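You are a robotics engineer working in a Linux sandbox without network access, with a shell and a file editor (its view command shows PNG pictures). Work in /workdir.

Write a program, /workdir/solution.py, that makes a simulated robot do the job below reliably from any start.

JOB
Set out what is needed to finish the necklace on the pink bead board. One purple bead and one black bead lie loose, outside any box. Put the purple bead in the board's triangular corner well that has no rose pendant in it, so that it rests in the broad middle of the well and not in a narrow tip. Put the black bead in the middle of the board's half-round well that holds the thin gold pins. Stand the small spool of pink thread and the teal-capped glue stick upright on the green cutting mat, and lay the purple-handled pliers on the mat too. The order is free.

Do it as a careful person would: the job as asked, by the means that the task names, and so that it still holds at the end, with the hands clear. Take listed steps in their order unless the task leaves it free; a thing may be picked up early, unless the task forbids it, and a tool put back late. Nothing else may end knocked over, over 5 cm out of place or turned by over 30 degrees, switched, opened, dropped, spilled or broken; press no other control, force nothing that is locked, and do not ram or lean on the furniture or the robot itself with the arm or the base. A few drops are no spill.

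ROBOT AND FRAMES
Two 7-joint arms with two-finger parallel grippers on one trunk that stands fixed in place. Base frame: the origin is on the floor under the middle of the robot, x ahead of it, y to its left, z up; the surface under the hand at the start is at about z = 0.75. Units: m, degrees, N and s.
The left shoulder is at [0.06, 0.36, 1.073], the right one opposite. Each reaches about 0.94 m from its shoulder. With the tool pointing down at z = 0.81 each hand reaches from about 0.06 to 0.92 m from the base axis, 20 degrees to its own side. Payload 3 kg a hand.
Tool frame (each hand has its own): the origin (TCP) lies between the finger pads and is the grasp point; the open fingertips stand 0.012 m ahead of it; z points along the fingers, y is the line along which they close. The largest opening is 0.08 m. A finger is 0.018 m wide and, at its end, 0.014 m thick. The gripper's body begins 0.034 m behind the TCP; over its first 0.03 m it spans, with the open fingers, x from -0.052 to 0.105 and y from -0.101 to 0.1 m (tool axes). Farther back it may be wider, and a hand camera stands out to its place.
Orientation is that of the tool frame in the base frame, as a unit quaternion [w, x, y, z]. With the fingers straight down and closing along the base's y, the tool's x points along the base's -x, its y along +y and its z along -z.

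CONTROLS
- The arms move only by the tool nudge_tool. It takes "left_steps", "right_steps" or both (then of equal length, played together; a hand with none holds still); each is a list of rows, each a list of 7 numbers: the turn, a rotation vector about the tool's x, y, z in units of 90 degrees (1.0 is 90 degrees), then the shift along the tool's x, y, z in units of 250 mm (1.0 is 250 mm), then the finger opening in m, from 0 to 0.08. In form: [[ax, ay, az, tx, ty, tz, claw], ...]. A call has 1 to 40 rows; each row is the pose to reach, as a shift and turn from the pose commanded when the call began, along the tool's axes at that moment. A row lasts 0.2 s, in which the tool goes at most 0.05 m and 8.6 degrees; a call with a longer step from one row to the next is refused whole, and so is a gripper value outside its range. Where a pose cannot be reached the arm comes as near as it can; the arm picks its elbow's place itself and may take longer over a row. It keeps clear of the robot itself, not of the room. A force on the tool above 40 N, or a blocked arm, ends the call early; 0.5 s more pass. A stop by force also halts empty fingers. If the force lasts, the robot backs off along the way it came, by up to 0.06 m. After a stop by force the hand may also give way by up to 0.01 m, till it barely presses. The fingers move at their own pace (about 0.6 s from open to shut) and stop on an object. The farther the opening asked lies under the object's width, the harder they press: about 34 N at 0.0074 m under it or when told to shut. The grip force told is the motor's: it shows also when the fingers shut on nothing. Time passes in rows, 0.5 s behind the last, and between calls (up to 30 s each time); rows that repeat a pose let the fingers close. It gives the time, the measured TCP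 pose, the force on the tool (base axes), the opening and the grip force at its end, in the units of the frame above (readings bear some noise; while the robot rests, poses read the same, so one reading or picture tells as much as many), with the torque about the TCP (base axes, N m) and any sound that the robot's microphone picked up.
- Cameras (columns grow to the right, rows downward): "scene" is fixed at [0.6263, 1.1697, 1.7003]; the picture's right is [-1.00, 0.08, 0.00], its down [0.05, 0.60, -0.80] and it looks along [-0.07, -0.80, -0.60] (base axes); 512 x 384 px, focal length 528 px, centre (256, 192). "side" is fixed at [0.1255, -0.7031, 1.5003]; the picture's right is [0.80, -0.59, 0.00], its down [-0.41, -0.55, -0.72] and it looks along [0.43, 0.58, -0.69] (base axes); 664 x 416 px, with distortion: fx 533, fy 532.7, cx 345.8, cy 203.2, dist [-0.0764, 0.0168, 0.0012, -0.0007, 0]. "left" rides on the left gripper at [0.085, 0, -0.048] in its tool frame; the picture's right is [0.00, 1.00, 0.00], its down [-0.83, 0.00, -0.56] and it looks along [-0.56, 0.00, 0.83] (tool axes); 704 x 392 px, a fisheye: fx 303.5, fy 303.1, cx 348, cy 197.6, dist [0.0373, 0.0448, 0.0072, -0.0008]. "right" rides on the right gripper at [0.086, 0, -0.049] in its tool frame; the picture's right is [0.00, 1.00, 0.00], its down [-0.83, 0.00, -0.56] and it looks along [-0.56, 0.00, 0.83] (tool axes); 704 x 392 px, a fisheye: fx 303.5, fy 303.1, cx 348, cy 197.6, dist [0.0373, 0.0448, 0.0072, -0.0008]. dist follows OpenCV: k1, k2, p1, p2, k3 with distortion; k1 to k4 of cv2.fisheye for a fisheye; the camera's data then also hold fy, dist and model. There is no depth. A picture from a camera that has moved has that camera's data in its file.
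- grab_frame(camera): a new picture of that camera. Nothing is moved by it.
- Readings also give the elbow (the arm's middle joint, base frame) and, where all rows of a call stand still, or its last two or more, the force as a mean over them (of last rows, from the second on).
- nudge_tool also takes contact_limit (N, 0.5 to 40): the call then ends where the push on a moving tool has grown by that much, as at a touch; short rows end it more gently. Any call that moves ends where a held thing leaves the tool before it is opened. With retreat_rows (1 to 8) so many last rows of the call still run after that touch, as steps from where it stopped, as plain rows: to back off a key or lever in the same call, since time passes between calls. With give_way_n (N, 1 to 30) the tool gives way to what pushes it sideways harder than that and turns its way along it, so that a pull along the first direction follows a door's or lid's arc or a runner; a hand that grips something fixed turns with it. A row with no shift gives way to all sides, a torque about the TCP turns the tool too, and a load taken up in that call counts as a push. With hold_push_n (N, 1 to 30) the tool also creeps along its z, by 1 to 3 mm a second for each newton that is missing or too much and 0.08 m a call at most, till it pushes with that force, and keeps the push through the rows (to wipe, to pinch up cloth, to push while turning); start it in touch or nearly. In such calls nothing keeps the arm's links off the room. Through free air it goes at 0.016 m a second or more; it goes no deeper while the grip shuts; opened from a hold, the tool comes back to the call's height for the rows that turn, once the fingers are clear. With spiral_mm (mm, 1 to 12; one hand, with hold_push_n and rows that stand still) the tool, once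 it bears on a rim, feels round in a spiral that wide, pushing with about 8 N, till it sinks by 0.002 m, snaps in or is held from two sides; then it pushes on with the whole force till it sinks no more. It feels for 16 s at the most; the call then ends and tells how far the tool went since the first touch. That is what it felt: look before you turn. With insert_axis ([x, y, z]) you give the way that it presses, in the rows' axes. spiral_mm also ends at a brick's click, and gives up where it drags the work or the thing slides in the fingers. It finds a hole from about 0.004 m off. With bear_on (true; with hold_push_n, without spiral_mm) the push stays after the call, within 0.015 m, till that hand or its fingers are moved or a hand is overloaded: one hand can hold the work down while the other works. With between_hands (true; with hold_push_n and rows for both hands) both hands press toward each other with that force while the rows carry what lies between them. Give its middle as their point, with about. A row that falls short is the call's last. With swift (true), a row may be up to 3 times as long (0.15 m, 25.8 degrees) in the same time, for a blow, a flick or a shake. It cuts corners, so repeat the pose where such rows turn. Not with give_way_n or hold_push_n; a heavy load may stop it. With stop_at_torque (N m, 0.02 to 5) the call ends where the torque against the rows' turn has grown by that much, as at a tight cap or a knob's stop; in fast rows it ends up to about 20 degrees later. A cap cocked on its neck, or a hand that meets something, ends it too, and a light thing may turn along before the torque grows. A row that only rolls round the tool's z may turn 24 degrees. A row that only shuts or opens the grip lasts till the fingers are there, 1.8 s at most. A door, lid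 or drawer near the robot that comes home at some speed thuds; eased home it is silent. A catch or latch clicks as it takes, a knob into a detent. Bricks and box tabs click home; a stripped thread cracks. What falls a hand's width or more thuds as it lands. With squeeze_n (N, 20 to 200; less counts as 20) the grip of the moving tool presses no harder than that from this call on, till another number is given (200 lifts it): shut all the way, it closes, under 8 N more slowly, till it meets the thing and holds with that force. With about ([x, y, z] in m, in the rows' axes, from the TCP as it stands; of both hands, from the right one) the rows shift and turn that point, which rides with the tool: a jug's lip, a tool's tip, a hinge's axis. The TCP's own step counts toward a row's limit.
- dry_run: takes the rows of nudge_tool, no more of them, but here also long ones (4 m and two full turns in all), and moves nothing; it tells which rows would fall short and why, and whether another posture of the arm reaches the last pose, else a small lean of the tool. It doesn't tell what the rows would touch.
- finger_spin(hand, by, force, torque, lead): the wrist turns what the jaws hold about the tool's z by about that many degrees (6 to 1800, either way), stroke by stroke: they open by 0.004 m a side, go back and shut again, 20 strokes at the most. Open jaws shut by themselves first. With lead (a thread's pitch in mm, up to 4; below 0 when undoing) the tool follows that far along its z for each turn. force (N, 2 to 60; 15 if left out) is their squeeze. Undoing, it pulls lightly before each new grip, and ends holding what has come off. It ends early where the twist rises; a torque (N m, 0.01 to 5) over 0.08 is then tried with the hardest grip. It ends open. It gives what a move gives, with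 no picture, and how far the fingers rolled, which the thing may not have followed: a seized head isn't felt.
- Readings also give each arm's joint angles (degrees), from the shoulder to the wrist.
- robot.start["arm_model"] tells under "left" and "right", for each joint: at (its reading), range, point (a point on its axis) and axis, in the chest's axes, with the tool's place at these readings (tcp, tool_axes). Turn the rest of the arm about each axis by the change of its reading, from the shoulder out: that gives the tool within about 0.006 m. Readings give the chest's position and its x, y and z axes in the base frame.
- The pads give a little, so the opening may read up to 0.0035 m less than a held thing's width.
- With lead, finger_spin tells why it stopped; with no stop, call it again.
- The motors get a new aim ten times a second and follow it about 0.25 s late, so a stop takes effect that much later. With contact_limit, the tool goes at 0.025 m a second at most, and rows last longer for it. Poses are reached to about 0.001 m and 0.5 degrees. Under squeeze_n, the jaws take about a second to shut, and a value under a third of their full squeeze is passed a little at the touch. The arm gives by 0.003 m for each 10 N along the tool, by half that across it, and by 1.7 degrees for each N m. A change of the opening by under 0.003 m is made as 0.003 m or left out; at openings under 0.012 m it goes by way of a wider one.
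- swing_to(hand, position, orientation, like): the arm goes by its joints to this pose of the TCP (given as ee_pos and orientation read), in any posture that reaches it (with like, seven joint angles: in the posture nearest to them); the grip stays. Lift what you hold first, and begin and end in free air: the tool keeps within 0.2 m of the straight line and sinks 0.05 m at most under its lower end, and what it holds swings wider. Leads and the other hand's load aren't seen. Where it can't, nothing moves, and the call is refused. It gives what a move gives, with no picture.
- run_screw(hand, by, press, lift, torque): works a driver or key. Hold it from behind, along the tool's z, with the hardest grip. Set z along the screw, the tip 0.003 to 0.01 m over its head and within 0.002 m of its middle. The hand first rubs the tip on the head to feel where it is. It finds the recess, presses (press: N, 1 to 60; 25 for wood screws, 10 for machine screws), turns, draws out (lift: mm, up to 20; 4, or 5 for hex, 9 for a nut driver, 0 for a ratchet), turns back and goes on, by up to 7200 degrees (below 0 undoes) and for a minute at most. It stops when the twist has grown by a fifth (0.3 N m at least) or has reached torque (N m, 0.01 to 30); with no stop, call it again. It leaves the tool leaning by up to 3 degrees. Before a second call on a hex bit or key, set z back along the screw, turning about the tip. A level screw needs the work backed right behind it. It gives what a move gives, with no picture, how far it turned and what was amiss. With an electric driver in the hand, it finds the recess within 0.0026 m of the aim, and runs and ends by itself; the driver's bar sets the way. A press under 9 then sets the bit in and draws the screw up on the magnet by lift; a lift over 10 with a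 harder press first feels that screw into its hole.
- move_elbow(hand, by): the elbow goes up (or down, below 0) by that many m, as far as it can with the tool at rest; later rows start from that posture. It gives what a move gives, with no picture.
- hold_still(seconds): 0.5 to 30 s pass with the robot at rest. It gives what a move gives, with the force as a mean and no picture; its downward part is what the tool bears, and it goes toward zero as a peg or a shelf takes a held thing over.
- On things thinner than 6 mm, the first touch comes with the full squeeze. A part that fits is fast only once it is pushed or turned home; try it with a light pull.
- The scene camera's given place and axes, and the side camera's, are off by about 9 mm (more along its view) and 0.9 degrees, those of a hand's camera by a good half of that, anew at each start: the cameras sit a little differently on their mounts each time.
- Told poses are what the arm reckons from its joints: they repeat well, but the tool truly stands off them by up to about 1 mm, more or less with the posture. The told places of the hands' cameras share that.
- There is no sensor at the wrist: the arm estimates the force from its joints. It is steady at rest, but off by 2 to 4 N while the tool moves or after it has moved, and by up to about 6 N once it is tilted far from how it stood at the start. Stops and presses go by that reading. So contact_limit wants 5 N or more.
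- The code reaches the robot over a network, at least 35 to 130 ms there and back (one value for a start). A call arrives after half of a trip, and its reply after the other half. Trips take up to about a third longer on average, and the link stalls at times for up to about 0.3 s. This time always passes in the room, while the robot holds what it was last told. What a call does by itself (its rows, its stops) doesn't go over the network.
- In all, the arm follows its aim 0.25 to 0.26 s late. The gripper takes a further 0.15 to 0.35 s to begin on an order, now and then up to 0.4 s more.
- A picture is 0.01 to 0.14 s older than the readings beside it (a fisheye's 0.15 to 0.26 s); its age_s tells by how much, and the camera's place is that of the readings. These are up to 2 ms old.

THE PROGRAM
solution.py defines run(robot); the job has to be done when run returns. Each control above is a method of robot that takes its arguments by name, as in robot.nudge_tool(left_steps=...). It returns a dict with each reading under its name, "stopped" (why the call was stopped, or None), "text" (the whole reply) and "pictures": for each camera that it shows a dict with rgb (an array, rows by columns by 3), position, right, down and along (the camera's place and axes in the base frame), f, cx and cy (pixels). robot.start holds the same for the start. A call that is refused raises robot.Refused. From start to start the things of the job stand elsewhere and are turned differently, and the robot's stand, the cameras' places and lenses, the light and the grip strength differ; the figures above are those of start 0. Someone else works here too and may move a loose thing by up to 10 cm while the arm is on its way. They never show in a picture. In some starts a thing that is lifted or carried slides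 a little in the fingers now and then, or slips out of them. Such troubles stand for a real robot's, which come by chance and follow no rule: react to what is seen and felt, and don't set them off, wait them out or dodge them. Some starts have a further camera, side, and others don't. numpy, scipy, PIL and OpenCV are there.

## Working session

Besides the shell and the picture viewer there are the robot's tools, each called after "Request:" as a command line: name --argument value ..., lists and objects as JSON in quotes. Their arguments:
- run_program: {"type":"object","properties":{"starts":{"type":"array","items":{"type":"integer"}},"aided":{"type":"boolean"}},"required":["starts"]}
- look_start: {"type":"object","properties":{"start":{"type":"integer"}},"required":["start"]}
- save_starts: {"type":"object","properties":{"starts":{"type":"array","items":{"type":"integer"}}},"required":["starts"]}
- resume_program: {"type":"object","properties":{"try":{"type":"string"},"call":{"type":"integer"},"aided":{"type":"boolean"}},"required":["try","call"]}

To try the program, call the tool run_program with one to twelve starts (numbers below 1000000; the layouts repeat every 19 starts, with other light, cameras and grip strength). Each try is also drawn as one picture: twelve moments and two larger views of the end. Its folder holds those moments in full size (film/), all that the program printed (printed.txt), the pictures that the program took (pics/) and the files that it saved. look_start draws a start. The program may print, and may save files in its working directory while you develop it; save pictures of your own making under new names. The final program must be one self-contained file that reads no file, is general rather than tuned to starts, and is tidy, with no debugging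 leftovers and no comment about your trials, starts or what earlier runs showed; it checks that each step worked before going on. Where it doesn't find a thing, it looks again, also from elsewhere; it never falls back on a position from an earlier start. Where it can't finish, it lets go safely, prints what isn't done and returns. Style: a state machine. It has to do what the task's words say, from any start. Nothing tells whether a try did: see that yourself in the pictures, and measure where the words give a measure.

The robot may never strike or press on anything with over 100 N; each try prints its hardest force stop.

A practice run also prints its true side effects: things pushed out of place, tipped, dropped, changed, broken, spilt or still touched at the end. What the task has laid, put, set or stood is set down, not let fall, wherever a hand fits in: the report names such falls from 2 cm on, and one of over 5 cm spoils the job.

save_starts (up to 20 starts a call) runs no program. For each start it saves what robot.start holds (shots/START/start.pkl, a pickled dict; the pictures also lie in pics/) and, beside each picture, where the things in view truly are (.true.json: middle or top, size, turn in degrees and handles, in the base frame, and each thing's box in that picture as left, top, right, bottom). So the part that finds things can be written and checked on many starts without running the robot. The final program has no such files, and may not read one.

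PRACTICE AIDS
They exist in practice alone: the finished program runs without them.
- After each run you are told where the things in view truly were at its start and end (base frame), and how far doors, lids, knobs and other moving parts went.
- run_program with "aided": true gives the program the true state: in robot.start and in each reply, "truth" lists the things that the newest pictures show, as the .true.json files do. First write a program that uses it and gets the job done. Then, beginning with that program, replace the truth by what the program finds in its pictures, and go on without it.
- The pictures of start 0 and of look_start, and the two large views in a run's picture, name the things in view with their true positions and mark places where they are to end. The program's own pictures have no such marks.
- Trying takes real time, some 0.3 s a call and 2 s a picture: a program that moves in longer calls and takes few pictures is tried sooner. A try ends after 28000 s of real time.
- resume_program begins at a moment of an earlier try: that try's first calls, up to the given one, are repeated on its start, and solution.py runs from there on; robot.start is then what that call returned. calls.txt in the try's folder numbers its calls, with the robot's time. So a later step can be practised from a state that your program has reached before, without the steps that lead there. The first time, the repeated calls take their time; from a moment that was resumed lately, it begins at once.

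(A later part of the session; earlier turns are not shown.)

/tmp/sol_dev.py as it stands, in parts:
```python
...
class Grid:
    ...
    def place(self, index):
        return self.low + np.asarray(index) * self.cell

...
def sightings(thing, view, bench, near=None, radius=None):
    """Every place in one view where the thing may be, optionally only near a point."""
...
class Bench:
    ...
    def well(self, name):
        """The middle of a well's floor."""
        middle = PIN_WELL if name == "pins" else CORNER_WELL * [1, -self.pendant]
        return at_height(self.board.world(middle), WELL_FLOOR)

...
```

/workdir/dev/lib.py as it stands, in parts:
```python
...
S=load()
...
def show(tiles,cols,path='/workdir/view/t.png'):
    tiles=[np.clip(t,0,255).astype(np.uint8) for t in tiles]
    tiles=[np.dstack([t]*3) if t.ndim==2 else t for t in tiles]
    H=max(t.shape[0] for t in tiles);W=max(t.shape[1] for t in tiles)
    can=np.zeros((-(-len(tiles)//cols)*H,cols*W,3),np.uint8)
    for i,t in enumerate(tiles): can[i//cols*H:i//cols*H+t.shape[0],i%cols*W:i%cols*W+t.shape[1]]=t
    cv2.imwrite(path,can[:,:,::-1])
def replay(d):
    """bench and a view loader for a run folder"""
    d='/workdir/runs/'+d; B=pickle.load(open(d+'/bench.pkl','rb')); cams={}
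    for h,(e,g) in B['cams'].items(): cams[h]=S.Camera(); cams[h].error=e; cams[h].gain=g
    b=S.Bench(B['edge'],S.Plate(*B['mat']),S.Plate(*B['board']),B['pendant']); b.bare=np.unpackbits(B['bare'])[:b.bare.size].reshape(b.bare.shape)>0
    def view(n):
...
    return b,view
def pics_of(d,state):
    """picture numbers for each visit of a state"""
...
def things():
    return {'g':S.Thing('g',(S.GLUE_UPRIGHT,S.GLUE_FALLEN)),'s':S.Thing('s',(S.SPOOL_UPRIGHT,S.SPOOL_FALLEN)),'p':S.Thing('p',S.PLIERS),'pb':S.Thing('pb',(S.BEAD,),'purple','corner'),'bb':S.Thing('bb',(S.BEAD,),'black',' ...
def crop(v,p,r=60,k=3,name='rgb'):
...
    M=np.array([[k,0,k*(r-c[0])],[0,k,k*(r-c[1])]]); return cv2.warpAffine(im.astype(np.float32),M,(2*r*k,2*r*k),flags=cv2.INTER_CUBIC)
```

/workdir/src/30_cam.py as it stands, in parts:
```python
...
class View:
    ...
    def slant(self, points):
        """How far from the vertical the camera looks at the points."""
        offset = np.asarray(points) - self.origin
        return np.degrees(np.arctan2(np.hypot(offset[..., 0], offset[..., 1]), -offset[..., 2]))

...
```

```bash
cd /workdir; cat src/70_arm.py src/80_plan.py
```

```text
# ---------------------------------------------------------------- the arms

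# A pose is [x, y, z, yaw, lean] of the TCP. At yaw 0 the camera is on the robot's side of the
# hand, and a positive lean points the fingers away from the camera.
FINGERTIP = 0.012
TRANSIT = TABLE + 0.17          # an empty hand passes over everything at this height
TOUCH = 6.0
CAMERA_PLACE, CAMERA_ALONG = np.array([0.085, 0, -0.048]), np.array([-0.56, 0, 0.83])
HAND = np.concatenate([block(0.012, (-0.024, 0.024), (-0.101, 0.101), (-0.034, -0.034)),
                       block(0.012, (0.036, 0.105), (-0.05, 0.05), (-0.035, -0.035)),
                       block(0.012, (-0.052, -0.036), (-0.05, 0.05), (-0.042, -0.042)),
                       *(at_height(ring(0.06, 16), z) for z in np.arange(-0.26, -0.06, 0.025))])

# Poses of the left hand, mirrored for the right one: its rest, and two ways to look over the table.
REST = (0.35, 0.55, 1.0, 0, 0)
SWEEPS = (((0.40, 0.45, 1.0, 0, -15), (0.40, 0.12, 1.0, 0, -15), (0.62, 0.08, 1.0, 0, -15),
           (0.68, 0.05, 0.95, -55, -10), (0.66, 0.16, 0.95, 55, -10), (0.62, 0.40, 1.0, 0, -15)),
          ((0.36, 0.62, 0.95, 25, -15), (0.36, 0.32, 0.95, -25, -20), (0.36, 0.04, 0.95, -25, -20),
           (0.52, 0.02, 0.95, -40, -15), (0.70, 0.08, 0.97, -20, 0), (0.54, 0.24, 0.95, 30, -15),
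           (0.68, 0.40, 0.97, 0, 0), (0.56, 0.58, 0.95, 20, -10)))


def finger_points(inner, opening):
    """The undersides of both fingers, and what they sweep between two openings."""
    tip = block(0.0045, (-0.009, 0.009), (inner / 2, opening / 2 + 0.014), (FINGERTIP, FINGERTIP))
    flank = block(0.007, (-0.0105, 0.0105), (0, 0), (-0.022, 0.005))
    flank[:, 1] = opening / 2 + np.interp(flank[:, 2], (-0.022, FINGERTIP), (0.026, 0.014))
    return np.concatenate([tip, flank, tip * [1, -1, 1], flank * [1, -1, 1]])


def tool_axes(poses):
    angles = poses[..., 3:].reshape(-1, 2) * [1, -1]
    axes = Rotation.from_euler("ZY", angles, degrees=True).as_matrix() * [-1, 1, -1]
    return axes.reshape(*poses.shape[:-1], 3, 3)


def carried(poses, points):
    """Where points of the tool frame are at each pose."""
    return poses[..., None, :3] + points @ np.swapaxes(tool_axes(poses), -1, -2)


def at_level(pose, z):
    return np.r_[pose[:2], z, pose[3:]]


def path_through(stations, step, turn):
    """Poses along straight lines from the first station through the others."""
    legs = []
    for start, end in zip(stations, stations[1:]):
        change = end - start
        count = max(np.linalg.norm(change[:3]) / step, np.linalg.norm(change[3:]) / turn, 1)
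        legs.append(np.linspace(start, end, int(np.ceil(count)) + 1)[1:])
    return np.concatenate(legs)


class Arm:
    """One arm with its gripper and its camera."""

    def __init__(self, robot, name):
        self.robot, self.name, self.reading = robot, name, robot.start
        self.mirror = np.array([1, 1, 1, 1, 1] if name == "left" else [1, -1, 1, -1, 1])
        self.shoulder = np.add(robot.start["chest position"],
                               robot.start["arm_model"][name]["point"][0])
        self.camera = Camera()
        self.opening = OPEN
        self.pose, self.axes = np.zeros(5), np.eye(3)
        self.follow_reading()

    @property
    def position(self):
        return np.array(self.reading[self.name + "_ee_pos"])

    @property
    def width(self):
        return self.reading[self.name + "_grip_width"]

    def follow_reading(self, stopped=False):
        """Take the measured pose as the commanded one where the two have parted."""
        axes = Rotation.from_quat(np.roll(self.reading[self.name + "_orientation"], -1)).as_matrix()
        if stopped or np.linalg.norm(self.position - self.pose[:3]) > 0.0015:
            self.pose[:3] = self.position
        if Rotation.from_matrix(self.axes.T @ axes).magnitude() > np.radians(1):
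            self.axes = axes
            self.pose[3] += wrap(heading(axes[:, 1]) - 90 - self.pose[3])
            self.pose[4] = np.degrees(np.arctan2(-axes[2, 0], -axes[2, 2]))

    def rows(self, path):
        turns = Rotation.from_matrix(self.axes.T @ tool_axes(path)).as_rotvec(degrees=True) / 90
        for before, turn in zip(turns, turns[1:]):
            if np.linalg.norm(turn - before) > 2:       # carry on past half a turn
                turn *= 1 - 4 / np.linalg.norm(turn)
        shifts = (path[:, :3] - self.pose[:3]) @ self.axes / 0.25
        return {self.name + "_steps": np.c_[turns, shifts, np.full(len(path), self.opening)].tolist()}

    def move(self, *stations, speed=0.22, settle=2, **options):
        """Go through the poses in straight lines; tell whether nothing stopped the arm."""
        path = path_through([self.pose, *stations], speed * 0.2, 7.0)
        parts = np.array_split(path, -(-len(path) // 24))
        parts[-1] = np.concatenate([parts[-1], np.tile(path[-1], (settle, 1))])
        for part in parts:
            self.reading = self.robot.nudge_tool(**self.rows(part), **options)
            stopped = self.reading["stopped"] is not None
            row = np.linalg.norm(part[:, :3] - self.position, axis=1).argmin() if stopped else -1
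            self.pose, self.axes = part[row].copy(), tool_axes(part[row])
            if stopped or part is parts[-1]:
                self.follow_reading(stopped)
            if stopped:
                return False
        return True

    def route(self, pose):
        """Stations that lead an empty hand over everything to a pose."""
        return [at_level(station, max(station[2], TRANSIT)) for station in (self.pose, pose)] + [pose]

    def travel(self, pose):
        """Take the empty hand to a pose, open; tell whether it got there."""
        if np.allclose(self.pose, pose, atol=0.002):
            return True
        above, *onward = self.route(pose)
        if self.pose[2] < TRANSIT - 0.005:
            self.move(above, speed=0.12, settle=0)
        self.opening = OPEN
        return self.move(*onward) and self.is_at(pose)

    def is_at(self, pose):
        return np.linalg.norm(self.position - pose[:3]) < 0.005

    def rest(self):
        self.travel(REST * self.mirror)

    def grip(self, opening, **options):
        self.opening = opening
        self.move(self.pose, settle=4, **options)

    def lower(self, z, slack=0.0):
        """Go down to z, or up to `slack` below it, ever slower; tell whether something was touched."""
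        for level, speed in ((z + 0.007, 0.2), (z + 0.002, 0.008), (z - slack, 0.003)):
            if self.pose[2] > level and not self.move(at_level(self.pose, level), speed=speed,
                                                      settle=0, contact_limit=TOUCH):
                return True
        return False

    def look(self):
        return View(self.robot.grab_frame(camera=self.name)["pictures"][self.name], self.camera)

    def strain(self, poses):
        """A cost for poses near the ends of the arm's reach or its wrist's turn; infinite beyond."""
        along = tool_axes(poses)[..., 2]
        offset = poses[..., :3] - 0.207 * along - self.shoulder
        axial = (offset * along).sum(-1)
        radial = np.linalg.norm(offset - axial[..., None] * along, axis=-1)
        stretch = np.hypot(radial - 0.088, axial)
        bearing = np.degrees(np.arctan2(*np.moveaxis(poses[..., 1::-1] - self.shoulder[1::-1], -1, 0)))
        turn = self.mirror[3] * (poses[..., 3] - bearing)
        cost = 3 * ramp(stretch, 0.67, 0.71) + 3 * ramp(stretch, 0.27, 0.19) + np.abs(turn) / 150
        return np.where((stretch < 0.709) & (turn > -190) & (turn < 100), cost, np.inf)

    def can_follow(self, stations):
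        reply = self.robot.dry_run(**self.rows(path_through([self.pose, *stations], 0.2, 45)))
        return not any("fall short" in key for key in reply)

    def viewpoint(self, point, swing, height=0.24):
        """A pose from which the camera sees a point from above, swung round it by an angle."""
        yaw = heading(point - self.shoulder) + swing
        poses = np.array([[0, 0, 0, yaw, lean] for lean in (-15, -8, 0, 8, 16)], float)
        along = tool_axes(poses) @ CAMERA_ALONG
        poses[:, :3] = point + along * height / along[:, 2:] - tool_axes(poses) @ CAMERA_PLACE
        poses[:, 2] = np.maximum(poses[:, 2], TRANSIT)
        return poses[np.argmin(np.minimum(self.strain(poses), 100) + 0.2 * np.arange(len(poses)))]


# ---------------------------------------------------------------- planning

YAWS = np.arange(-240, 241, 15)
BEAD_LEANS = (0, -7, 7, -14, 14, -21, -28)
BEAD_SHIFTS = (0, -0.0025, 0.0025, -0.005, 0.005)
TIP_GAP = 0.0004                # under the fingertips at a grasp
WELL_GAP = 0.0015               # under the fingertips when a bead is let go
CARRY_GAP = 0.012               # under what is carried


@dataclass
class Plan:
    arm: Arm
    pick: np.ndarray
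    put: np.ndarray
    path: np.ndarray            # from above the pick to above the put
    opening: float
    goal: Sighting
    cost: float

    @property
    def stations(self):
        return [*self.arm.route(self.pick), *self.path[:-1:8], self.path[-1], self.put]


def cheapest(costs, count, groups=None):
    """Indices of the lowest finite costs, at most one of each group."""
    order = np.argsort(costs)
    if groups is not None:
        order = order[np.sort(np.unique(groups[order], return_index=True)[1])]
    return [index for index in order[:count] if np.isfinite(costs[index])]


def crowding(relief, poses, fingers):
    """A cost for poses at which the hand comes near other things; infinite if too near."""
    fingers, hand = carried(poses, fingers), carried(poses, HAND)
    cost = np.zeros(len(poses))
    for margin, weight in ((0.002, np.inf), (0.004, 3), (0.008, 2), (0.014, 1), (0.024, 0.5)):
        gap = -relief.rise(hand, margin + 0.004)
        cost[(relief.rise(fingers, margin) > 0) | (gap < 0.003 + margin / 2)] += weight
    return cost


def picks(thing, arm, relief, relay):
    """The best ways for an arm to take a thing, as (cost, pose, opening).

    For a relay, a bead may be pinched by the very tips, as over the edge of the mat.
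    """
    seen, form = thing.seen, thing.seen.form
    yaws, leans, shifts = YAWS, (0,), (0,)
    if form is BEAD:
        leans, shifts = BEAD_LEANS, BEAD_SHIFTS
    elif form.fallen_lean and not relay:
        yaws = seen.yaw + 180 + np.arange(-360, 361, 360 if form is GLUE_FALLEN else 180)
        leans = (10, 0)
    elif not form.round:
        yaws = seen.yaw + np.arange(-360, 361, 180)
    found = []
    for rank, opening in enumerate(form.openings):
        poses = np.array([np.r_[seen.grip + np.r_[turn2(yaw) @ [shift, 0], 0], yaw, lean]
                          for yaw, lean, shift in itertools.product(yaws, leans, shifts)])
        fingers = finger_points(form.width[1], opening)
        cost = arm.strain(poses) + 1.5 * rank + np.abs(poses[:, 4] - leans[0]) / 10
        poses[:, 2] += np.clip(relief.rise(carried(poses, fingers), 0.002) + TIP_GAP, 0, 0.005)
        if form is BEAD:
            centre = np.einsum("ni,nij->nj", seen.world([0, 0, BEAD_RADIUS]) - poses[:, :3], tool_axes(poses))
            depth = FINGERTIP - centre[:, 2]
            cost += 1500 * (BEAD_RADIUS - depth) + 400 * np.abs(centre[:, 0])
            cost[(depth < (0.0004 if relay else 0.002)) | (np.abs(centre[:, 0]) > 0.006)] = np.inf
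        else:
            cost += 1000 * (poses[:, 2] - seen.grip[2])
        for missed in thing.missed:
            cost += 2.0 * (np.abs(wrap(poses[:, 3] - missed[3], 180)) < 20)
        cost += crowding(relief, poses, fingers)
        found += [(cost[index], poses[index], opening) for index in cheapest(cost, 2, poses[:, 3])]
    return sorted(found, key=lambda option: option[0])[:3]


def spots(form, surface, relief, bench, keep_clear, arms):
    """Free places for a thing on the mat or the table that the arms reach, as (cost, sighting)."""
    grid = bench.grid
    free = (np.abs(relief.widened[0] - surface) < 1e-4) & (grid.points[..., 0] > bench.edge + 0.05)
    room = ndimage.distance_transform_edt(free) * grid.cell
    costs = np.where(room > 0.004, 8 * ramp(room, 0.022, 0.004), np.inf)
    costs += 12 * np.abs(grid.points[..., 0] - (bench.edge + 0.18))
    for point in keep_clear:
        costs += 6 * ramp(np.linalg.norm(grid.points - point[:2], axis=-1), 0.09 + 1.3 * form.height, 0)

    places = at_height(grid.points[::5, ::5][room[::5, ::5] > 0.01], surface)
    above = np.c_[places + [0, 0, form.grip[1]], np.zeros((len(places), 2))]
    places = places[np.all([np.isfinite(arm.strain(above)) for arm in arms], axis=0)]
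    foot = np.unique(form.body[:, :2].round(3), axis=0)
    found = []
    for yaw in (0,) if form.round else range(-180, 180, 15):
        cost = costs[grid.index(places[:, None, :2] + foot @ turn2(yaw).T)].max(1)
        found += [(cost[index], Sighting(form, places[index], yaw))
                  for index in cheapest(cost, 80 if form.round else 8)]
    return found


def puts(thing, arm, pick, opening, goals, relief):
    """The best ways to set a thing down that was taken at a pose, as (cost, pose, goal)."""
    seen, form = thing.seen, thing.seen.form
    held = (seen.body - pick[:3]) @ tool_axes(pick)
    middle = (seen.world([[0, 0, form.height / 2]]) - pick[:3]) @ tool_axes(pick)
    options = []
    for cost, goal in goals:
        if goal.form.round:
            yaws, leans = YAWS, BEAD_LEANS + (21, 28) if form is BEAD else (form.fallen_lean or 0,)
        else:
            yaws, leans = pick[3] + goal.yaw - seen.yaw + np.array([-360, 0, 360]), (0,)
        options += itertools.product([cost], [goal], yaws, leans)
    if not options:
        return []
    places = np.array([goal.place for _, goal, _, _ in options])
    poses = np.array([[0, 0, 0, yaw, lean] for _, _, yaw, lean in options], float)
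    poses[:, :3] = places - np.c_[carried(poses, middle)[:, 0, :2], carried(poses, held)[..., 2].min(1)]

    cost = np.array([option[0] for option in options]) + arm.strain(poses)
    cost += np.abs(poses[:, 3] - pick[3]) / 150 + 3 * np.linalg.norm(poses[:, :2] - pick[:2], axis=1)
    kept = np.array(cheapest(cost, 600), int)
    if not len(kept):
        return []
    poses, cost = poses[kept], cost[kept]
    fingers = finger_points(form.width[0], form.openings[1] if form is BEAD else opening)
    if form is BEAD:
        fall = np.maximum(relief.rise(carried(poses, fingers), 0.002) + WELL_GAP, 0)
        poses[:, 2] += fall
        cost += np.where(fall < 0.018, 400 * fall, np.inf) + np.abs(poses[:, 4]) / 20
    cost += crowding(relief, poses, fingers)
    return [(cost[index], poses[index], options[kept[index]][1])
            for index in cheapest(cost, 3, poses[:, 3])]


def carry_path(seen, pick, put, relief):
    """Poses at which the hand and its load pass low over everything between pick and put."""
    held = (seen.body - pick[:3]) @ tool_axes(pick)
    path = path_through([at_level(pick, 0), at_level(pick, 0), at_level(put, 0)], 0.012, 4)
    points = np.concatenate([held, HAND, finger_points(0, seen.form.width[1])])
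    needed = relief.rise(carried(path, points), 0.014) + CARRY_GAP
    needed[[0, -1]] = np.maximum(needed[[0, -1]], [pick[2] + CARRY_GAP, put[2]])
    rows = np.arange(len(path))
    path[:, 2] = (needed - 0.008 * np.abs(rows - rows[:, None])).max(1)
    return path


def shift_in_hand(view, pose, seen, pick):
    """How a thing has slid and swung in the fingers, as a change of the pose that took it."""
    shifts = np.array([[0, 0, slide, 0, swing] for slide in np.arange(-0.006, 0.042, 0.001)
                       for swing in range(-40, 41, 2)])
    facing = Sighting(seen.form, at_height(pick, seen.place[2]), pick[3] + 180)
    scores = 0
    for name, weight, points in seen.form.side:
        held = (facing.world(points) - (pick + shifts)[:, None, :3]) @ tool_axes(pick + shifts)
        scores = scores + weight * view.sample(name, carried(pose, held)).mean(1)
    return shifts[scores.argmax()] * (scores.max() > 0.6)


def plans(thing, others, arms, bench, relay):
    """Ways to bring a thing to its place, or else to a spot that all arms reach; the best first."""
    relief = bench.relief(others)
    keep_clear = [bench.well("pins"), bench.well("corner")] + [other.grip for other in others]
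    form, found = thing.forms[0], []
    for arm in arms:
        options = picks(thing, arm, relief, relay)
        if not options:
            continue
        if relay:
            goals = spots(thing.seen.form, TABLE, relief, bench, keep_clear, arms)
        elif thing.well:
            goals = [(0.0, Sighting(form, bench.well(thing.well)))]
        else:
            goals = spots(form, MAT, relief, bench, keep_clear, [arm])
        for pick_cost, pick, opening in options:
            for put_cost, put, goal in puts(thing, arm, pick, opening, goals, relief):
                path = carry_path(thing.seen, pick, put, relief)
                cost = (pick_cost + put_cost + 100 * (path[:, 2].max() - pick[2])
                        + 3 * distance(arm.pose, pick))
                found.append(Plan(arm, pick, put, path, opening, goal, cost))
    return sorted(found, key=lambda plan: plan.cost)
```

```bash
cd /workdir; cat src/90_job.py; cat dev/debug_tail.py
```

```text
# ---------------------------------------------------------------- the job

MAX_TRIES = 9
TRIES_IN_A_ROW = 3
WELL_TOLERANCE = {"corner": (0.010, 0.010), "pins": (0.013, 0.026)}


class State(Enum):
    SURVEY = auto()
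    CHART = auto()
    CHOOSE = auto()
    FIND = auto()
    PLAN = auto()
    APPROACH = auto()
    GRASP = auto()
    LIFT = auto()
    CARRY = auto()
    SET_DOWN = auto()
    PUT_BACK = auto()
    CHECK = auto()
    REVIEW = auto()
    FINISH = auto()
    END = auto()


class Job:
    """The state machine. Each state is a method that returns the next state."""

    def __init__(self, robot):
        self.arms = [Arm(robot, "right"), Arm(robot, "left")]
        self.things = [
            Thing("glue stick", (GLUE_UPRIGHT, GLUE_FALLEN)),
            Thing("pliers", PLIERS),
            Thing("spool of thread", (SPOOL_UPRIGHT, SPOOL_FALLEN)),
            Thing("purple bead", (BEAD,), "purple", "corner"),
            Thing("black bead", (BEAD,), "black", "pins"),
        ]
        self.sweeps_left = list(SWEEPS)
        self.views = {arm: [] for arm in self.arms}
        self.sighted = []                   # the arms whose cameras are calibrated
        self.bench = self.thing = self.course = self.doubted = None
        self.holding = self.reviewed = False

    def run(self):
        state = State.SURVEY
        while state is not State.END:
            try:
                state = getattr(self, state.name.lower())()
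            except Exception as error:
                print(f"Stopped in {state.name}: {error!r}")
                for thing in self.things:
                    thing.tries = MAX_TRIES
                self.reviewed = True
                state = (State.END if state is State.FINISH else
                         State.PUT_BACK if self.holding and state is not State.PUT_BACK else State.FINISH)
        for thing in self.things:
            if not thing.done:
                print(f"Not done: putting the {thing.name} in place.")

    # -- looking

    def use(self, arm):
        """Get the other arm out of this one's way."""
        for other in self.arms:
            if other is not arm:
                other.rest()
        return arm

    def views_from(self, arm, poses):
        views = []
        for pose in poses:
            self.use(arm).travel(pose)
            views.append(arm.look())
        return views

    def sweep(self, arm, poses):
        return self.views_from(arm, np.array(poses) * arm.mirror)

    def look_at(self, point, swings=(-30, 30)):
        """Views of a point from different sides, by the arm that sees it more easily from above."""
        def viewpoints(arm):
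            poses = [arm.viewpoint(point, swing) for swing in swings]
            return np.array(sorted(poses, key=lambda pose: abs(pose[3] - arm.pose[3])))

        def effort(arm):
            poses = viewpoints(arm)
            return np.mean(np.minimum(arm.strain(poses), 9) + poses[:, 4] / 10) + distance(arm.pose, point)

        arm = min(self.sighted, key=effort)
        return self.views_from(arm, viewpoints(arm))

    def others(self, thing):
        return [other.seen for other in self.things if other is not thing and other.seen]

    def spot(self, thing, views, near=None, radius=None):
        """Where the views show a thing; parts of the other things and of the board don't count."""
        taken = [other.body[:, :2] for other in self.others(thing)]

        def allowed(sighting):
            if any(cdist([sighting.place[:2]], foot).min() < 0.006 for foot in taken):
                return False
            if self.bench.board.depth(sighting.place) < 0:
                return True
            return thing.dropped or distance(sighting.place, self.bench.well(thing.well)) < 0.03

        return best_sighting(thing, views, self.bench, near, radius, allowed)

    def inspect(self, thing, place):
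        """Look for a thing round a place, and then straight at it; tell whether it was found."""
        for _ in range(3):
            point = at_height(place, TABLE + thing.forms[0].height / 2)
            views = self.look_at(point)
            if distance(place, self.bench.board.middle) < BOARD_HALF.max():
                self.bench.board = fit_board(views, self.bench.board, 0.01) or self.bench.board
            seen = self.spot(thing, views, place, 0.2)
            if not seen:
                views += self.look_at(point, (-75, 75))
                seen = self.spot(thing, views, place, 0.2)
            if not seen:
                return False
            if distance(seen.place, place) < 0.04:
                thing.seen = seen
                self.bench.chart(views, [seen])
                return True
            place = seen.place
        return False

    def locate(self, thing):
        """Look for a thing where it was last, and then all over the table."""
        if thing.seen and self.inspect(thing, thing.seen.place):
            return True
        for poses in reversed(SWEEPS):
            views = [view for arm in self.sighted for view in self.sweep(arm, poses)]
            self.bench.chart(views, [])
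            seen = self.spot(thing, views)
            if seen and self.inspect(thing, seen.place):
                return True
        thing.seen = None
        return False

    def in_place(self, thing):
        seen, board = thing.seen, self.bench.board
        if thing.well:
            offset = board.local(seen.place) - board.local(self.bench.well(thing.well))
            return bool((np.abs(offset) < WELL_TOLERANCE[thing.well]).all())
        return (not seen.form.fallen_lean and self.bench.mat.depth(seen.body).min() > 0.002
                and board.depth(seen.body).max() < 0)

    # -- states

    def survey(self):
        """Look over the table with each hand, and calibrate its camera on what it sees."""
        if not self.sweeps_left:
            print("The mat and the board could not be made out.")
            return State.FINISH
        poses = self.sweeps_left.pop(0)
        self.sighted = []
        for arm, views in self.views.items():
            views += self.sweep(arm, poses)
            arm.camera.balance(views)
            if arm.camera.calibrate(views):
                self.sighted.append(arm)
        enough = len(self.arms) if self.sweeps_left else 1
        return State.CHART if len(self.sighted) >= enough else State.SURVEY

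    def chart(self):
        """Make out the mat, the board with its wells, the things and the free room."""
        views = [view for arm in self.sighted for view in self.views[arm]]
        mat, board = find_mat(views), largest_plate(views, "board", WELL_FLOOR)
        if not (mat and board):
            return State.SURVEY
        close = self.look_at(at_height(board.middle - [0.06, 0], BOARD))
        views += close
        board = find_board(views)
        pendant = board and (pendant_side(close, board) or pendant_side(views, board))
        if not pendant:
            return State.SURVEY
        self.bench = Bench(find_table_edge(views, mat), mat, board, pendant)
        for thing in self.things:
            thing.seen = self.spot(thing, views)
        self.bench.chart(views, self.others(None))
        self.views.clear()
        return State.CHOOSE

    def choose(self):
        """Take the next thing in order; one that keeps failing waits for the others."""
        pending = [thing for thing in self.things if not thing.done and thing.tries < MAX_TRIES]
        if not pending:
            return State.FINISH if self.reviewed else State.REVIEW
        self.thing = min(pending, key=lambda thing: thing.tries // TRIES_IN_A_ROW)
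        self.thing.tries += 1
        return State.FIND

    def postpone(self):
        self.thing.tries += -self.thing.tries % TRIES_IN_A_ROW
        return State.CHOOSE

    def find(self):
        if not self.locate(self.thing):
            return self.postpone()
        self.thing.done = self.in_place(self.thing)
        return State.CHOOSE if self.thing.done else State.PLAN

    def plan(self):
        """Choose the arm, the grasp and the place; relay the thing if no arm can do it all."""
        for relay in (False, True):
            for plan in plans(self.thing, self.others(self.thing), self.sighted, self.bench, relay)[:12]:
                if self.use(plan.arm).can_follow(plan.stations):
                    self.course = plan
                    return State.APPROACH
        return self.postpone()

    def approach(self):
        """Hover over the thing and make sure that it is still there."""
        seen, arm = self.thing.seen, self.course.arm
        hover = at_level(self.course.pick, seen.body[:, 2].max() + FINGERTIP + 0.05)
        if not arm.travel(np.r_[hover[:4], -15]):
            return State.CHOOSE
        there = any(map(seen.agrees, sightings(self.thing, arm.look(), self.bench, seen.place, 0.02)))
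        found_there_anew = self.doubted is not None and distance(self.doubted, seen.place) < 0.002
        self.doubted = None if there else seen.place
        if not (there or found_there_anew):
            return State.CHOOSE
        arm.opening = self.course.opening
        return State.GRASP if arm.move(hover, settle=3) else State.CHOOSE

    def grasp(self):
        """Go down round the thing, feeling for the table if it is a bead, and close the fingers."""
        form, arm, pick = self.thing.seen.form, self.course.arm, self.course.pick
        arm.lower(pick[2], 0.004 if form is BEAD else 0)
        if arm.position[2] < pick[2] + 0.002:
            self.reviewed = False
            arm.grip(0, squeeze_n=form.squeeze)
            self.holding = form.width[0] < arm.width < form.width[1]
            if self.holding:
                return State.LIFT
            arm.grip(self.course.opening)
        self.thing.missed.append(pick)
        return State.CHOOSE

    def still_held(self):
        """Feel whether the thing is in the fingers; if not, note where to look for it."""
        arm = self.course.arm
        if arm.reading["stopped"]:
            arm.grip(0)
        self.holding = arm.width > 0.002
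        if not self.holding:
            self.thing.seen.place = at_height(arm.position, TABLE)
            self.thing.dropped = True
        return self.holding

    def load_has_shifted(self):
        """Look how the thing sits in the fingers, and allow for a shift in the pick and the put."""
        course, seen = self.course, self.thing.seen
        if not seen.form.side:
            return False
        shift = shift_in_hand(course.arm.look(), course.arm.pose, seen, course.pick)
        if shift[2] < 0.006 and abs(shift[4]) < 6:
            return False
        course.pick, course.put = course.pick + shift, course.put + shift
        return True

    def lift(self):
        """Lift the thing just clear; if it slides in the fingers, it has to be taken anew."""
        arrived = self.course.arm.move(self.course.path[0], speed=0.04)
        if not self.still_held():
            return State.CHOOSE
        return State.PUT_BACK if self.load_has_shifted() or not arrived else State.CARRY

    def carry(self):
        """Take the thing over its place, and right it if it has swung in the fingers."""
        course, arm = self.course, self.course.arm
        arrived = arm.move(*course.path[1:]) and arm.is_at(course.path[-1])
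        if not self.still_held():
            return State.CHOOSE
        if not arrived:
            return State.PUT_BACK
        if self.load_has_shifted():
            self.hold_over(course.put)
        return State.SET_DOWN

    def hold_over(self, pose):
        arm = self.course.arm
        above = at_level(pose, max(arm.pose[2], pose[2] + 0.005))
        arm.move(at_level(arm.pose, above[2]), above, speed=0.04)

    def release(self, z):
        """Lower the thing until it is borne, or a bead until it is at its height, and let go."""
        arm, bead = self.course.arm, self.thing.seen.form is BEAD
        for _ in range(3):
            before = arm.position[2]
            touched = arm.lower(z, 0 if bead else 0.008)
            if not self.still_held():
                return False
            if not touched or arm.position[2] < z + 0.002 or before - arm.position[2] < 0.002:
                break
        if touched and bead:
            arm.move(at_level(arm.pose, arm.pose[2] + WELL_GAP))
        arm.grip(BEAD.openings[1] if bead else self.course.opening)
        self.holding = False
        return True

    def set_down(self):
        if not self.release(self.course.put[2]):
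            return State.CHOOSE
        self.thing.seen = self.course.goal
        return State.CHECK

    def put_back(self):
        """Return the thing to where it was taken from."""
        course, arm = self.course, self.course.arm
        passed = np.linalg.norm((course.path - arm.pose) * [1, 1, 1, 0.003, 0.003], axis=1).argmin()
        if passed:
            arm.move(*course.path[passed::-1])
        self.hold_over(course.pick)
        self.release(course.pick[2])
        return State.CHOOSE

    def check(self):
        self.thing.done = self.locate(self.thing) and self.in_place(self.thing)
        return State.CHOOSE

    def review(self):
        """Look at everything once more; what is no longer in its place is done again."""
        for thing in reversed(self.things):
            if thing.done:
                thing.done = self.locate(thing) and self.in_place(thing)
        self.reviewed = True
        return State.CHOOSE

    def finish(self):
        for arm in self.arms:
            arm.rest()
        return State.END


def run(robot):
    Job(robot).run()


# ======== practice-only instrumentation
import pickle as _pk, time as _time, traceback as _tb
_N = {"glue stick": "glue stick", "pliers": "pliers", "spool of thread": "thread spool", "purple bead": "8 mm purple pearl bead", "black bead": "8 mm black pearl bead"}
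_log = open("log.txt", "w", buffering=1)
def _p(*a): print(*a, file=_log)
_r = lambda a, n=4: np.round(np.asarray(a, float), n).tolist()
class _Spy:
    def __init__(s, robot):
        s.robot, s.start, s.Refused, s.truth, s.n, s.job, s.pics = robot, robot.start, robot.Refused, {}, 0, None, 0
    def __getattr__(s, name):
        def call(**kw):
            r = getattr(s.robot, name)(**kw); s.n += 1
            for t in r.get("truth") or []:
                old = s.truth.get(t["name"]); s.truth[t["name"]] = t
                if t["name"] in _N.values() and old and (np.abs(np.subtract(old["centre"], t["centre"])).max() > .0015 or abs(old["tilt"] - t["tilt"]) > 3 and "bead" not in t["name"]):
                    _p("      truth", t["name"], t["centre"], "yaw", t["yaw"], "tilt", t["tilt"])
            if name == "nudge_tool":
                h = "left" if "left_steps" in kw else "right"
                _p(f"   #{s.n} t={r['clock']} {h[0]} n={len(kw[h + '_steps'])}", r[h + "_ee_pos"], "w", r[h + "_grip_width"], "F", r[h + "_ft_force"], "guard" if "contact_limit" in kw else "", r["stopped"] or "", {k: v for k, v in r.items() if "sound" in k or "short" in k} or "")
                j = s.job
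                if j.holding and j.course.arm.name == h and _N[j.thing.name] in s.truth:
                    t = s.truth[_N[j.thing.name]]; A = Rotation.from_quat(np.roll(r[h + "_orientation"], -1)).as_matrix()
                    fresh = any(x["name"] == t["name"] for x in r.get("truth") or [])
                    rel = (np.array(t["centre"]) - r[h + "_ee_pos"]) @ A * 1000
                    if fresh: _p("      inhand", j.thing.name, _r(rel, 1), "tilt", t["tilt"])
            elif name == "grab_frame":
                s.pics += 1; _p(f"   #{s.n} picture {s.pics}", kw["camera"])
                pic = dict(r["pictures"][kw["camera"]]); pic["rgb"] = cv2.imencode(".png", np.asarray(pic["rgb"]))[1]
                _pk.dump((kw["camera"], pic, r.get("truth"), [a.width for a in s.job.arms if a.name == kw["camera"]][0]), open(f"v{s.pics:03d}.pkl", "wb"))
            elif any("short" in k for k in r): _p("   dry", r["text"][:300])
            return r
        return call
def _wrap_state(name):
    f = getattr(Job, name)
    def g(self):
        t0 = _time.process_time(); _p(name.upper(), self.thing.name if self.thing else "")
        try: out = f(self)
        except Exception: _p(_tb.format_exc()); raise
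        if name == "plan" and out is State.APPROACH:
            c = self.course; _p("  plan", c.arm.name, "pick", _r(c.pick), "put", _r(c.put), "level", _r(c.path[:, 2].max()), "open", c.opening, "goal", _r(c.goal.place), c.goal.yaw, "cost", _r(c.cost, 1))
        if name == "chart" and self.bench:
            b = self.bench; _p("  bench", _r(b.edge), _r(b.mat.middle), _r(b.mat.half), _r(b.board.middle), _r(b.board.yaw, 1), b.pendant, [_r(a.camera.error) for a in self.arms])
            _pk.dump(dict(cams={a.name: (a.camera.error, a.camera.gain) for a in self.arms}, edge=b.edge, mat=(b.mat.middle, b.mat.yaw, b.mat.half), board=(b.board.middle, b.board.yaw, b.board.half), pendant=b.pendant, bare=np.packbits(b.bare)), open("bench.pkl", "wb"))
        if name == "finish" and _spy.truth:
            T = _spy.truth; o = []
            for n, w in (("purple bead", "bead board corner well"), ("black bead", "bead board pin well")):
                if _N[n] in T and w in T: o.append(f"{n[:3]} {_r((np.array(T[_N[n]]['centre']) - (T[w].get('top') or T[w].get('centre'))) * 1000, 0)}")
            for n in ("glue stick", "spool of thread", "pliers"):
                if _N[n] in T: o.append(f"{n[:3]} tilt {T[_N[n]]['tilt']} z {T[_N[n]]['centre'][2]}")
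            print("; ".join(o))
        if name == "finish": print("tries", [t.tries for t in self.things], "calls", _spy.n, "pictures", _spy.pics, "clock", max(a.reading["clock"] for a in self.arms))
        _p("  ->", out.name, "cpu %.1f" % (_time.process_time() - t0)); return out
    setattr(Job, name, g)
for _s in State:
    if _s is not State.END: _wrap_state(_s.name.lower())
_sih = shift_in_hand
def shift_in_hand(*a):
    out = _sih(*a); _p("  shift", _r(out)); return out
_spot = Job.spot
def _spot2(self, thing, views, near=None, radius=None):
    s = _spot(self, thing, views, near, radius); t = _spy.truth.get(_N[thing.name]); e = ""
    if s and t:
        c = np.array(t["centre"][:2]) + (turn2(t["yaw"]) @ [-.035, .007] if thing.name == "pliers" else 0); e = f"err {_r((s.place[:2] - c) * 1000, 1)}"
    _p("  spot", thing.name, len(views), "views:", s and (thing.forms.index(s.form), _r(s.place), _r(s.yaw, 1), _r(s.score, 2)), e); return s
Job.spot = _spot2
def run(robot):
    global _spy
    _spy = _Spy(robot); _spy.job = Job(_spy); _spy.job.run()
```

```bash
cd /workdir/dev; cat brief.py lib.py; ls ../runs | tail -20; grep -n "None" ../runs/011_start10/log.txt
```

```text
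import sys,glob,re
for d in sorted(glob.glob(f'/workdir/runs/{sys.argv[1]}_start*'),key=lambda d:int(d.split('start')[-1])):
    print('==',d.split('/')[-1],open(d+'/printed.txt').read().strip().replace('\n',' | '))
    L=open(d+'/log.txt').read().splitlines(); state='';rel=None;prev=None
    exp={'SURVEY':'CHART','CHART':'CHOOSE','FIND':'PLAN','PLAN':'APPROACH','APPROACH':'GRASP','GRASP':'LIFT','LIFT':'CARRY','CARRY':'SET_DOWN','SET_DOWN':'CHECK','CHECK':'CHOOSE','REVIEW':'CHOOSE','FINISH':'END'}
    for i,l in enumerate(L):
        if l[0]!=' ':
            state=l; 
            if l.startswith('GRASP'): rel=None
            if 'Error' in l or l.startswith('PUT_BACK'): print('  ',l)
        elif l.startswith('  ->'):
            s=state.split()[0]
            if s in exp and l.split()[1]!=exp[s]: print(f'   L{i}',state,l.strip())
        elif 'inhand' in l:
            v=eval(re.search(r'\[.*\]',l).group())
            if rel and max(abs(a-b) for a,b in zip(v,rel[0]))>2.2 and not ('bead' in l and state.startswith('SET') and 'guard' not in L[i-1]): print(f'   L{i}',state,'slide',rel[0],rel[1],'->',v,l.split()[-1])
            rel=(v,l.split()[-1])
        elif 'truth' in l and state.split()[0] not in('GRASP','LIFT','CARRY','SET_DOWN','PUT_BACK'): print(f'   L{i}',state,l.strip())
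        elif 'stopped' in l and 'as much as was asked' not in l or 'sound' in l: print(f'   L{i}',state,l.strip()[:260])
        elif l.startswith('  spot') and (' None' in l or 'err' in l and max(map(abs,eval(l.split('err')[1])))>4.5): print(f'   L{i}',state,l.strip())
        elif l.startswith('   dry') and not L[i-1].startswith('   dry'): print(f'   L{i}',l.strip()[:150])
        elif l.startswith('  shift') and (eval(l[8:])[2]>.0045 or abs(eval(l[8:])[4])>4): print(f'   L{i}',state,l.strip())
import glob,pickle,os,sys,types,json
import numpy as np, cv2
def source(): return ''.join(open(f).read() for f in sorted(glob.glob('/workdir/src/*.py')))
def load():
    open('/tmp/sol_dev.py','w').write(source()); sys.path.insert(0,'/tmp')
    import importlib, sol_dev; return sol_dev
S=load()
def survey(s,cal=True):
    d=f'/workdir/runs/005_start{s}'; cams={h:S.Camera() for h in('left','right')}; V={}
    for f in sorted(glob.glob(d+'/*.pkl')):
        n=os.path.basename(f)[:-4]
        if n in('truth','cal'): continue
        r=pickle.load(open(f,'rb')); (h,p),=r['pictures'].items()
        V[n]=S.View(p,cams[h]); V[n].truth={t['name']:t for t in r['truth']}
    for h in cams: cams[h].balance([V[f'c{h}{i}'] for i in range(6)])
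    if cal:
        c=pickle.load(open(d+'/cal.pkl','rb'))
        for h in cams: cams[h].error=c[h]
    return V,cams,pickle.load(open(d+'/truth.pkl','rb'))
def show(tiles,cols,path='/workdir/view/t.png'):
    tiles=[np.clip(t,0,255).astype(np.uint8) for t in tiles]
    tiles=[np.dstack([t]*3) if t.ndim==2 else t for t in tiles]
    H=max(t.shape[0] for t in tiles);W=max(t.shape[1] for t in tiles)
    can=np.zeros((-(-len(tiles)//cols)*H,cols*W,3),np.uint8)
    for i,t in enumerate(tiles): can[i//cols*H:i//cols*H+t.shape[0],i%cols*W:i%cols*W+t.shape[1]]=t
    cv2.imwrite(path,can[:,:,::-1])
def replay(d):
    """bench and a view loader for a run folder"""
    d='/workdir/runs/'+d; B=pickle.load(open(d+'/bench.pkl','rb')); cams={}
    for h,(e,g) in B['cams'].items(): cams[h]=S.Camera(); cams[h].error=e; cams[h].gain=g
    b=S.Bench(B['edge'],S.Plate(*B['mat']),S.Plate(*B['board']),B['pendant']); b.bare=np.unpackbits(B['bare'])[:b.bare.size].reshape(b.bare.shape)>0
    def view(n):
        h,p,T,w=pickle.load(open(f'{d}/v{n:03d}.pkl','rb')); p['rgb']=cv2.imdecode(p['rgb'],1); v=S.View(p,cams[h]); v.truth={t['name']:t for t in T or []}; return v
    return b,view
def pics_of(d,state):
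    """picture numbers for each visit of a state"""
    out=[];on=False
    for l in open(f'/workdir/runs/{d}/log.txt'):
        if l[0]!=' ':
            on=l.startswith(state)
            if on: out.append([])
        elif on and ' picture ' in l: out[-1].append(int(l.split()[2]))
    return out
def things():
    return {'g':S.Thing('g',(S.GLUE_UPRIGHT,S.GLUE_FALLEN)),'s':S.Thing('s',(S.SPOOL_UPRIGHT,S.SPOOL_FALLEN)),'p':S.Thing('p',S.PLIERS),'pb':S.Thing('pb',(S.BEAD,),'purple','corner'),'bb':S.Thing('bb',(S.BEAD,),'black','pins')}
def crop(v,p,r=60,k=3,name='rgb'):
    c=v.pixels(np.array(p,float)); im=v.rgb if name=='rgb' else v.layer(name)
    M=np.array([[k,0,k*(r-c[0])],[0,k,k*(r-c[1])]]); return cv2.warpAffine(im.astype(np.float32),M,(2*r*k,2*r*k),flags=cv2.INTER_CUBIC)
009_start3
010_start10
010_start11
010_start12
010_start13
010_start15
010_start16
010_start17
010_start18
010_start3
010_start4
010_start8
010_start9
011_start10
011_start12
011_start15
011_start21
011_start22
011_start37
011_start8
```

```bash
cd /workdir/dev; sed -n 305,345p ../runs/011_start10/log.txt | cut -c1-200; python - <<'E'
from lib import *
b,view=replay('011_start10')
print(pics_of('011_start10','CHECK black'))
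ns=pics_of('011_start10','CHECK black')[0]
T=things()['bb']
tiles=[]
for n in ns:
    v=view(n); 
    p=v.truth.get('8 mm black pearl bead',{}).get('centre',b.well('pins'))
    print(n,p,[(s.place.round(4),round(s.score,2)) for s in S.sightings(T,v,b,b.well('pins'),0.2)], v.slant(np.array(p)), v.origin)
    tiles.append(crop(v,p,50,3))
show(tiles,4)
E
```

```text
   #148 picture 42 right
   #149 t=261.5 r n=12 [0.56, -0.2237, 0.9258] w 0.0795 F [-0.4, 1.4, -0.8]   
   #150 picture 43 right
  spot black bead 2 views: (0, [0.5692, -0.2141, 0.75], 0.0, 1.0) err [-0.8, -0.1]
  -> PLAN cpu 0.2
PLAN black bead
   #151 t=265.1 r n=12 [0.3504, -0.5504, 1.0011] w 0.0795 F [-1.1, 1.5, -0.9]   
  plan left pick [0.5692, -0.2141, 0.7624, 0.0, 0.0] put [0.763, 0.0928, 0.77, -15.0, 0.0] level 0.7944 open 0.022 goal [0.763, 0.0928, 0.755] 0.0 cost 14.2
  -> APPROACH cpu 0.5
APPROACH black bead
   #153 t=271.0 l n=24 [0.5681, -0.2143, 0.8193] w 0.0798 F [0.9, -0.1, -1.5]   
   #154 picture 44 left
   #155 t=272.8 l n=6 [0.5686, -0.2145, 0.8203] w 0.0378 F [0.8, -0.4, -1.1]   
  -> GRASP cpu 0.1
GRASP black bead
   #156 t=275.4 l n=2 [0.5685, -0.2146, 0.7688] w 0.0216 F [1.9, 2.1, -0.1] guard  
   #157 t=276.7 l n=4 [0.5687, -0.2146, 0.7638] w 0.0216 F [0.8, 0.8, 0.6] guard  
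   #158 t=279.3 l n=11 [0.5689, -0.2141, 0.7623] w 0.0216 F [2.0, 0.6, 1.2] guard stopped in row 10 (left hand): the force on the tool changed by as much as was asked; the commanded pose now lies on t
   #159 t=281.8 l n=5 [0.5688, -0.2143, 0.7624] w 0.0063 F [1.4, -0.1, 0.3]   
  -> LIFT cpu 0.0
LIFT black bead
      truth 8 mm black pearl bead [0.57, -0.214, 0.766] yaw -94.0 tilt 0
   #160 t=283.2 l n=4 [0.5688, -0.2143, 0.7742] w 0.0063 F [0.4, 1.8, -1.7]   
      inhand black bead [-1.2, 0.3, 8.2] tilt 0
  -> CARRY cpu 0.0
CARRY black bead
      truth 8 mm black pearl bead [0.671, -0.057, 0.781] yaw -102.0 tilt 1
   #161 t=286.9 l n=16 [0.6692, -0.0563, 0.79] w 0.0063 F [1.4, 0.0, -1.4]   
      inhand black bead [-1.9, -0.5, 9.0] tilt 1
      truth 8 mm black pearl bead [0.765, 0.092, 0.785] yaw -109.0 tilt 1
   #162 t=290.9 l n=17 [0.7635, 0.092, 0.7942] w 0.0063 F [2.0, 1.5, -1.4]   
      inhand black bead [-1.4, 0.4, 9.2] tilt 1
  -> SET_DOWN cpu 0.0
SET_DOWN black bead
      truth 8 mm black pearl bead [0.765, 0.091, 0.768] yaw -109.0 tilt 1
   #163 t=292.1 l n=1 [0.763, 0.092, 0.7775] w 0.0063 F [0.8, 0.7, -0.4] guard  
      inhand black bead [-2.2, -0.5, 9.5] tilt 1
      truth 8 mm black pearl bead [0.765, 0.091, 0.763] yaw -109.0 tilt 1
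   #164 t=293.4 l n=4 [0.7636, 0.092, 0.7725] w 0.0063 F [2.0, 1.5, 0.0] guard  
      inhand black bead [-1.6, -0.6, 9.5] tilt 1
      truth 8 mm black pearl bead [0.765, 0.092, 0.761] yaw -109.0 tilt 1
[[45, 46]]
45 [0.761, 0.089, 0.759] [(array([0.6814, 0.1332, 0.766 ]), 0.68), (array([0.7232, 0.0026, 0.766 ]), 0.41), (array([0.6111, 0.1157, 0.753 ]), 0.4), (array([0.7773, 0.093 , 0.766 ]), 0.49), (array([0.8052, 0.0865, 0.766 ]), 0.44), (array([0.9388, 0.1509, 0.766 ]), 0.46), (array([0.7612, 0.0903, 0.755 ]), 1.0), (array([0.663 , 0.1894, 0.766 ]), 0.56), (array([0.8164, 0.0473, 0.766 ]), 0.45)] 25.840485066584815 [0.64896837 0.07004292 0.99361972]
46 [0.761, 0.089, 0.759] [(array([0.5995, 0.1407, 0.753 ]), 0.62), (array([0.685 , 0.1411, 0.766 ]), 0.62), (array([0.6819, 0.054 , 0.766 ]), 0.87), (array([0.7284, 0.1909, 0.766 ]), 0.59), (array([0.7784, 0.14  , 0.766 ]), 0.5), (array([0.7791, 0.0907, 0.766 ]), 0.43), (array([0.7616, 0.0901, 0.755 ]), 1.0), (array([0.8052, 0.0766, 0.766 ]), 0.55), (array([0.7791, 0.1181, 0.766 ]), 0.43), (array([0.6824, 0.1913, 0.766 ]), 0.74), (array([0.7284, 0.0011, 0.766 ]), 0.47), (array([0.7061, 0.1678, 0.766 ]), 0.87), (array([0.702 , 0.1917, 0.766 ]), 0.59), (array([0.7218, 0.0784, 0.766 ]), 0.42)] 26.75335506243712 [0.68787292 0.18202142 0.99371619]
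```

View /workdir/view/t.png

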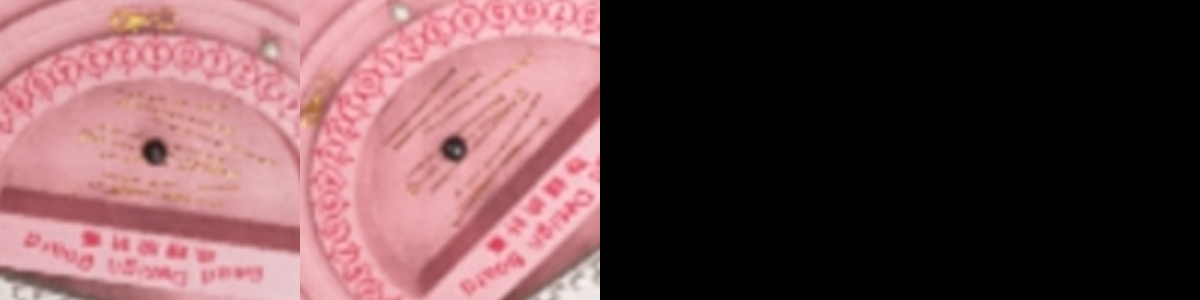

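```bash
cd /workdir/dev; python brief.py 011 | cut -c1-220
```

```text
== 011_start8 pur [0.0, -2.0, 4.0]; bla [-2.0, -1.0, 4.0]; glu tilt 0 z 0.793; spo tilt 0 z 0.774; pli tilt 1 z 0.761 | tries [1, 1, 1, 1, 1] calls 180 pictures 51 clock 325.4
== 011_start10 pur [0.0, -1.0, 4.0]; bla [-2.0, -4.0, 4.0]; glu tilt 0 z 0.793; spo tilt 0 z 0.774; pli tilt 1 z 0.761 | tries [1, 1, 2, 1, 1] calls 195 pictures 56 clock 344.1
   L172 APPROACH spool of thread truth thread spool [0.436, 0.094, 0.772] yaw -40.0 tilt 1
   L174 APPROACH spool of thread truth thread spool [0.438, 0.086, 0.772] yaw -39.0 tilt 0
   L176 APPROACH spool of thread -> CHOOSE cpu 0.1
== 011_start12 pur [-1.0, 0.0, 4.0]; bla [-1.0, 2.0, 5.0]; glu tilt 0 z 0.793; spo tilt 0 z 0.774; pli tilt 1 z 0.761 | tries [1, 1, 1, 1, 1] calls 179 pictures 51 clock 335.4
== 011_start15 pur [-2.0, 5.0, 4.0]; bla [11.0, -7.0, 4.0]; glu tilt 0 z 0.793; spo tilt 0 z 0.774; pli tilt 1 z 0.761 | tries [1, 1, 1, 1, 1] calls 183 pictures 53 clock 350.6
   L328 CHECK black bead spot black bead 2 views: None
== 011_start21 pur [0.0, 0.0, 4.0]; bla [1.0, 5.0, 4.0]; glu tilt 0 z 0.793; spo tilt 0 z 0.774; pli tilt 1 z 0.761 | tries [1, 1, 1, 1, 1] calls 177 pictures 51 clock 335.7
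== 011_start22 pur [0.0, -1.0, 4.0]; bla [-7.0, 0.0, 4.0]; glu tilt 0 z 0.793; spo tilt 0 z 0.774; pli tilt 1 z 0.761 | tries [1, 1, 1, 1, 1] calls 174 pictures 51 clock 314.5
   L132 CARRY pliers slide [1.7, -8.1, 6.0] 1 -> [4.5, -8.1, 7.7] 3
== 011_start37 pur [-1.0, -1.0, 4.0]; bla [-3.0, -4.0, 4.0]; glu tilt 0 z 0.793; spo tilt 0 z 0.774; pli tilt 1 z 0.761 | tries [1, 1, 1, 1, 1] calls 179 pictures 51 clock 338.5
```

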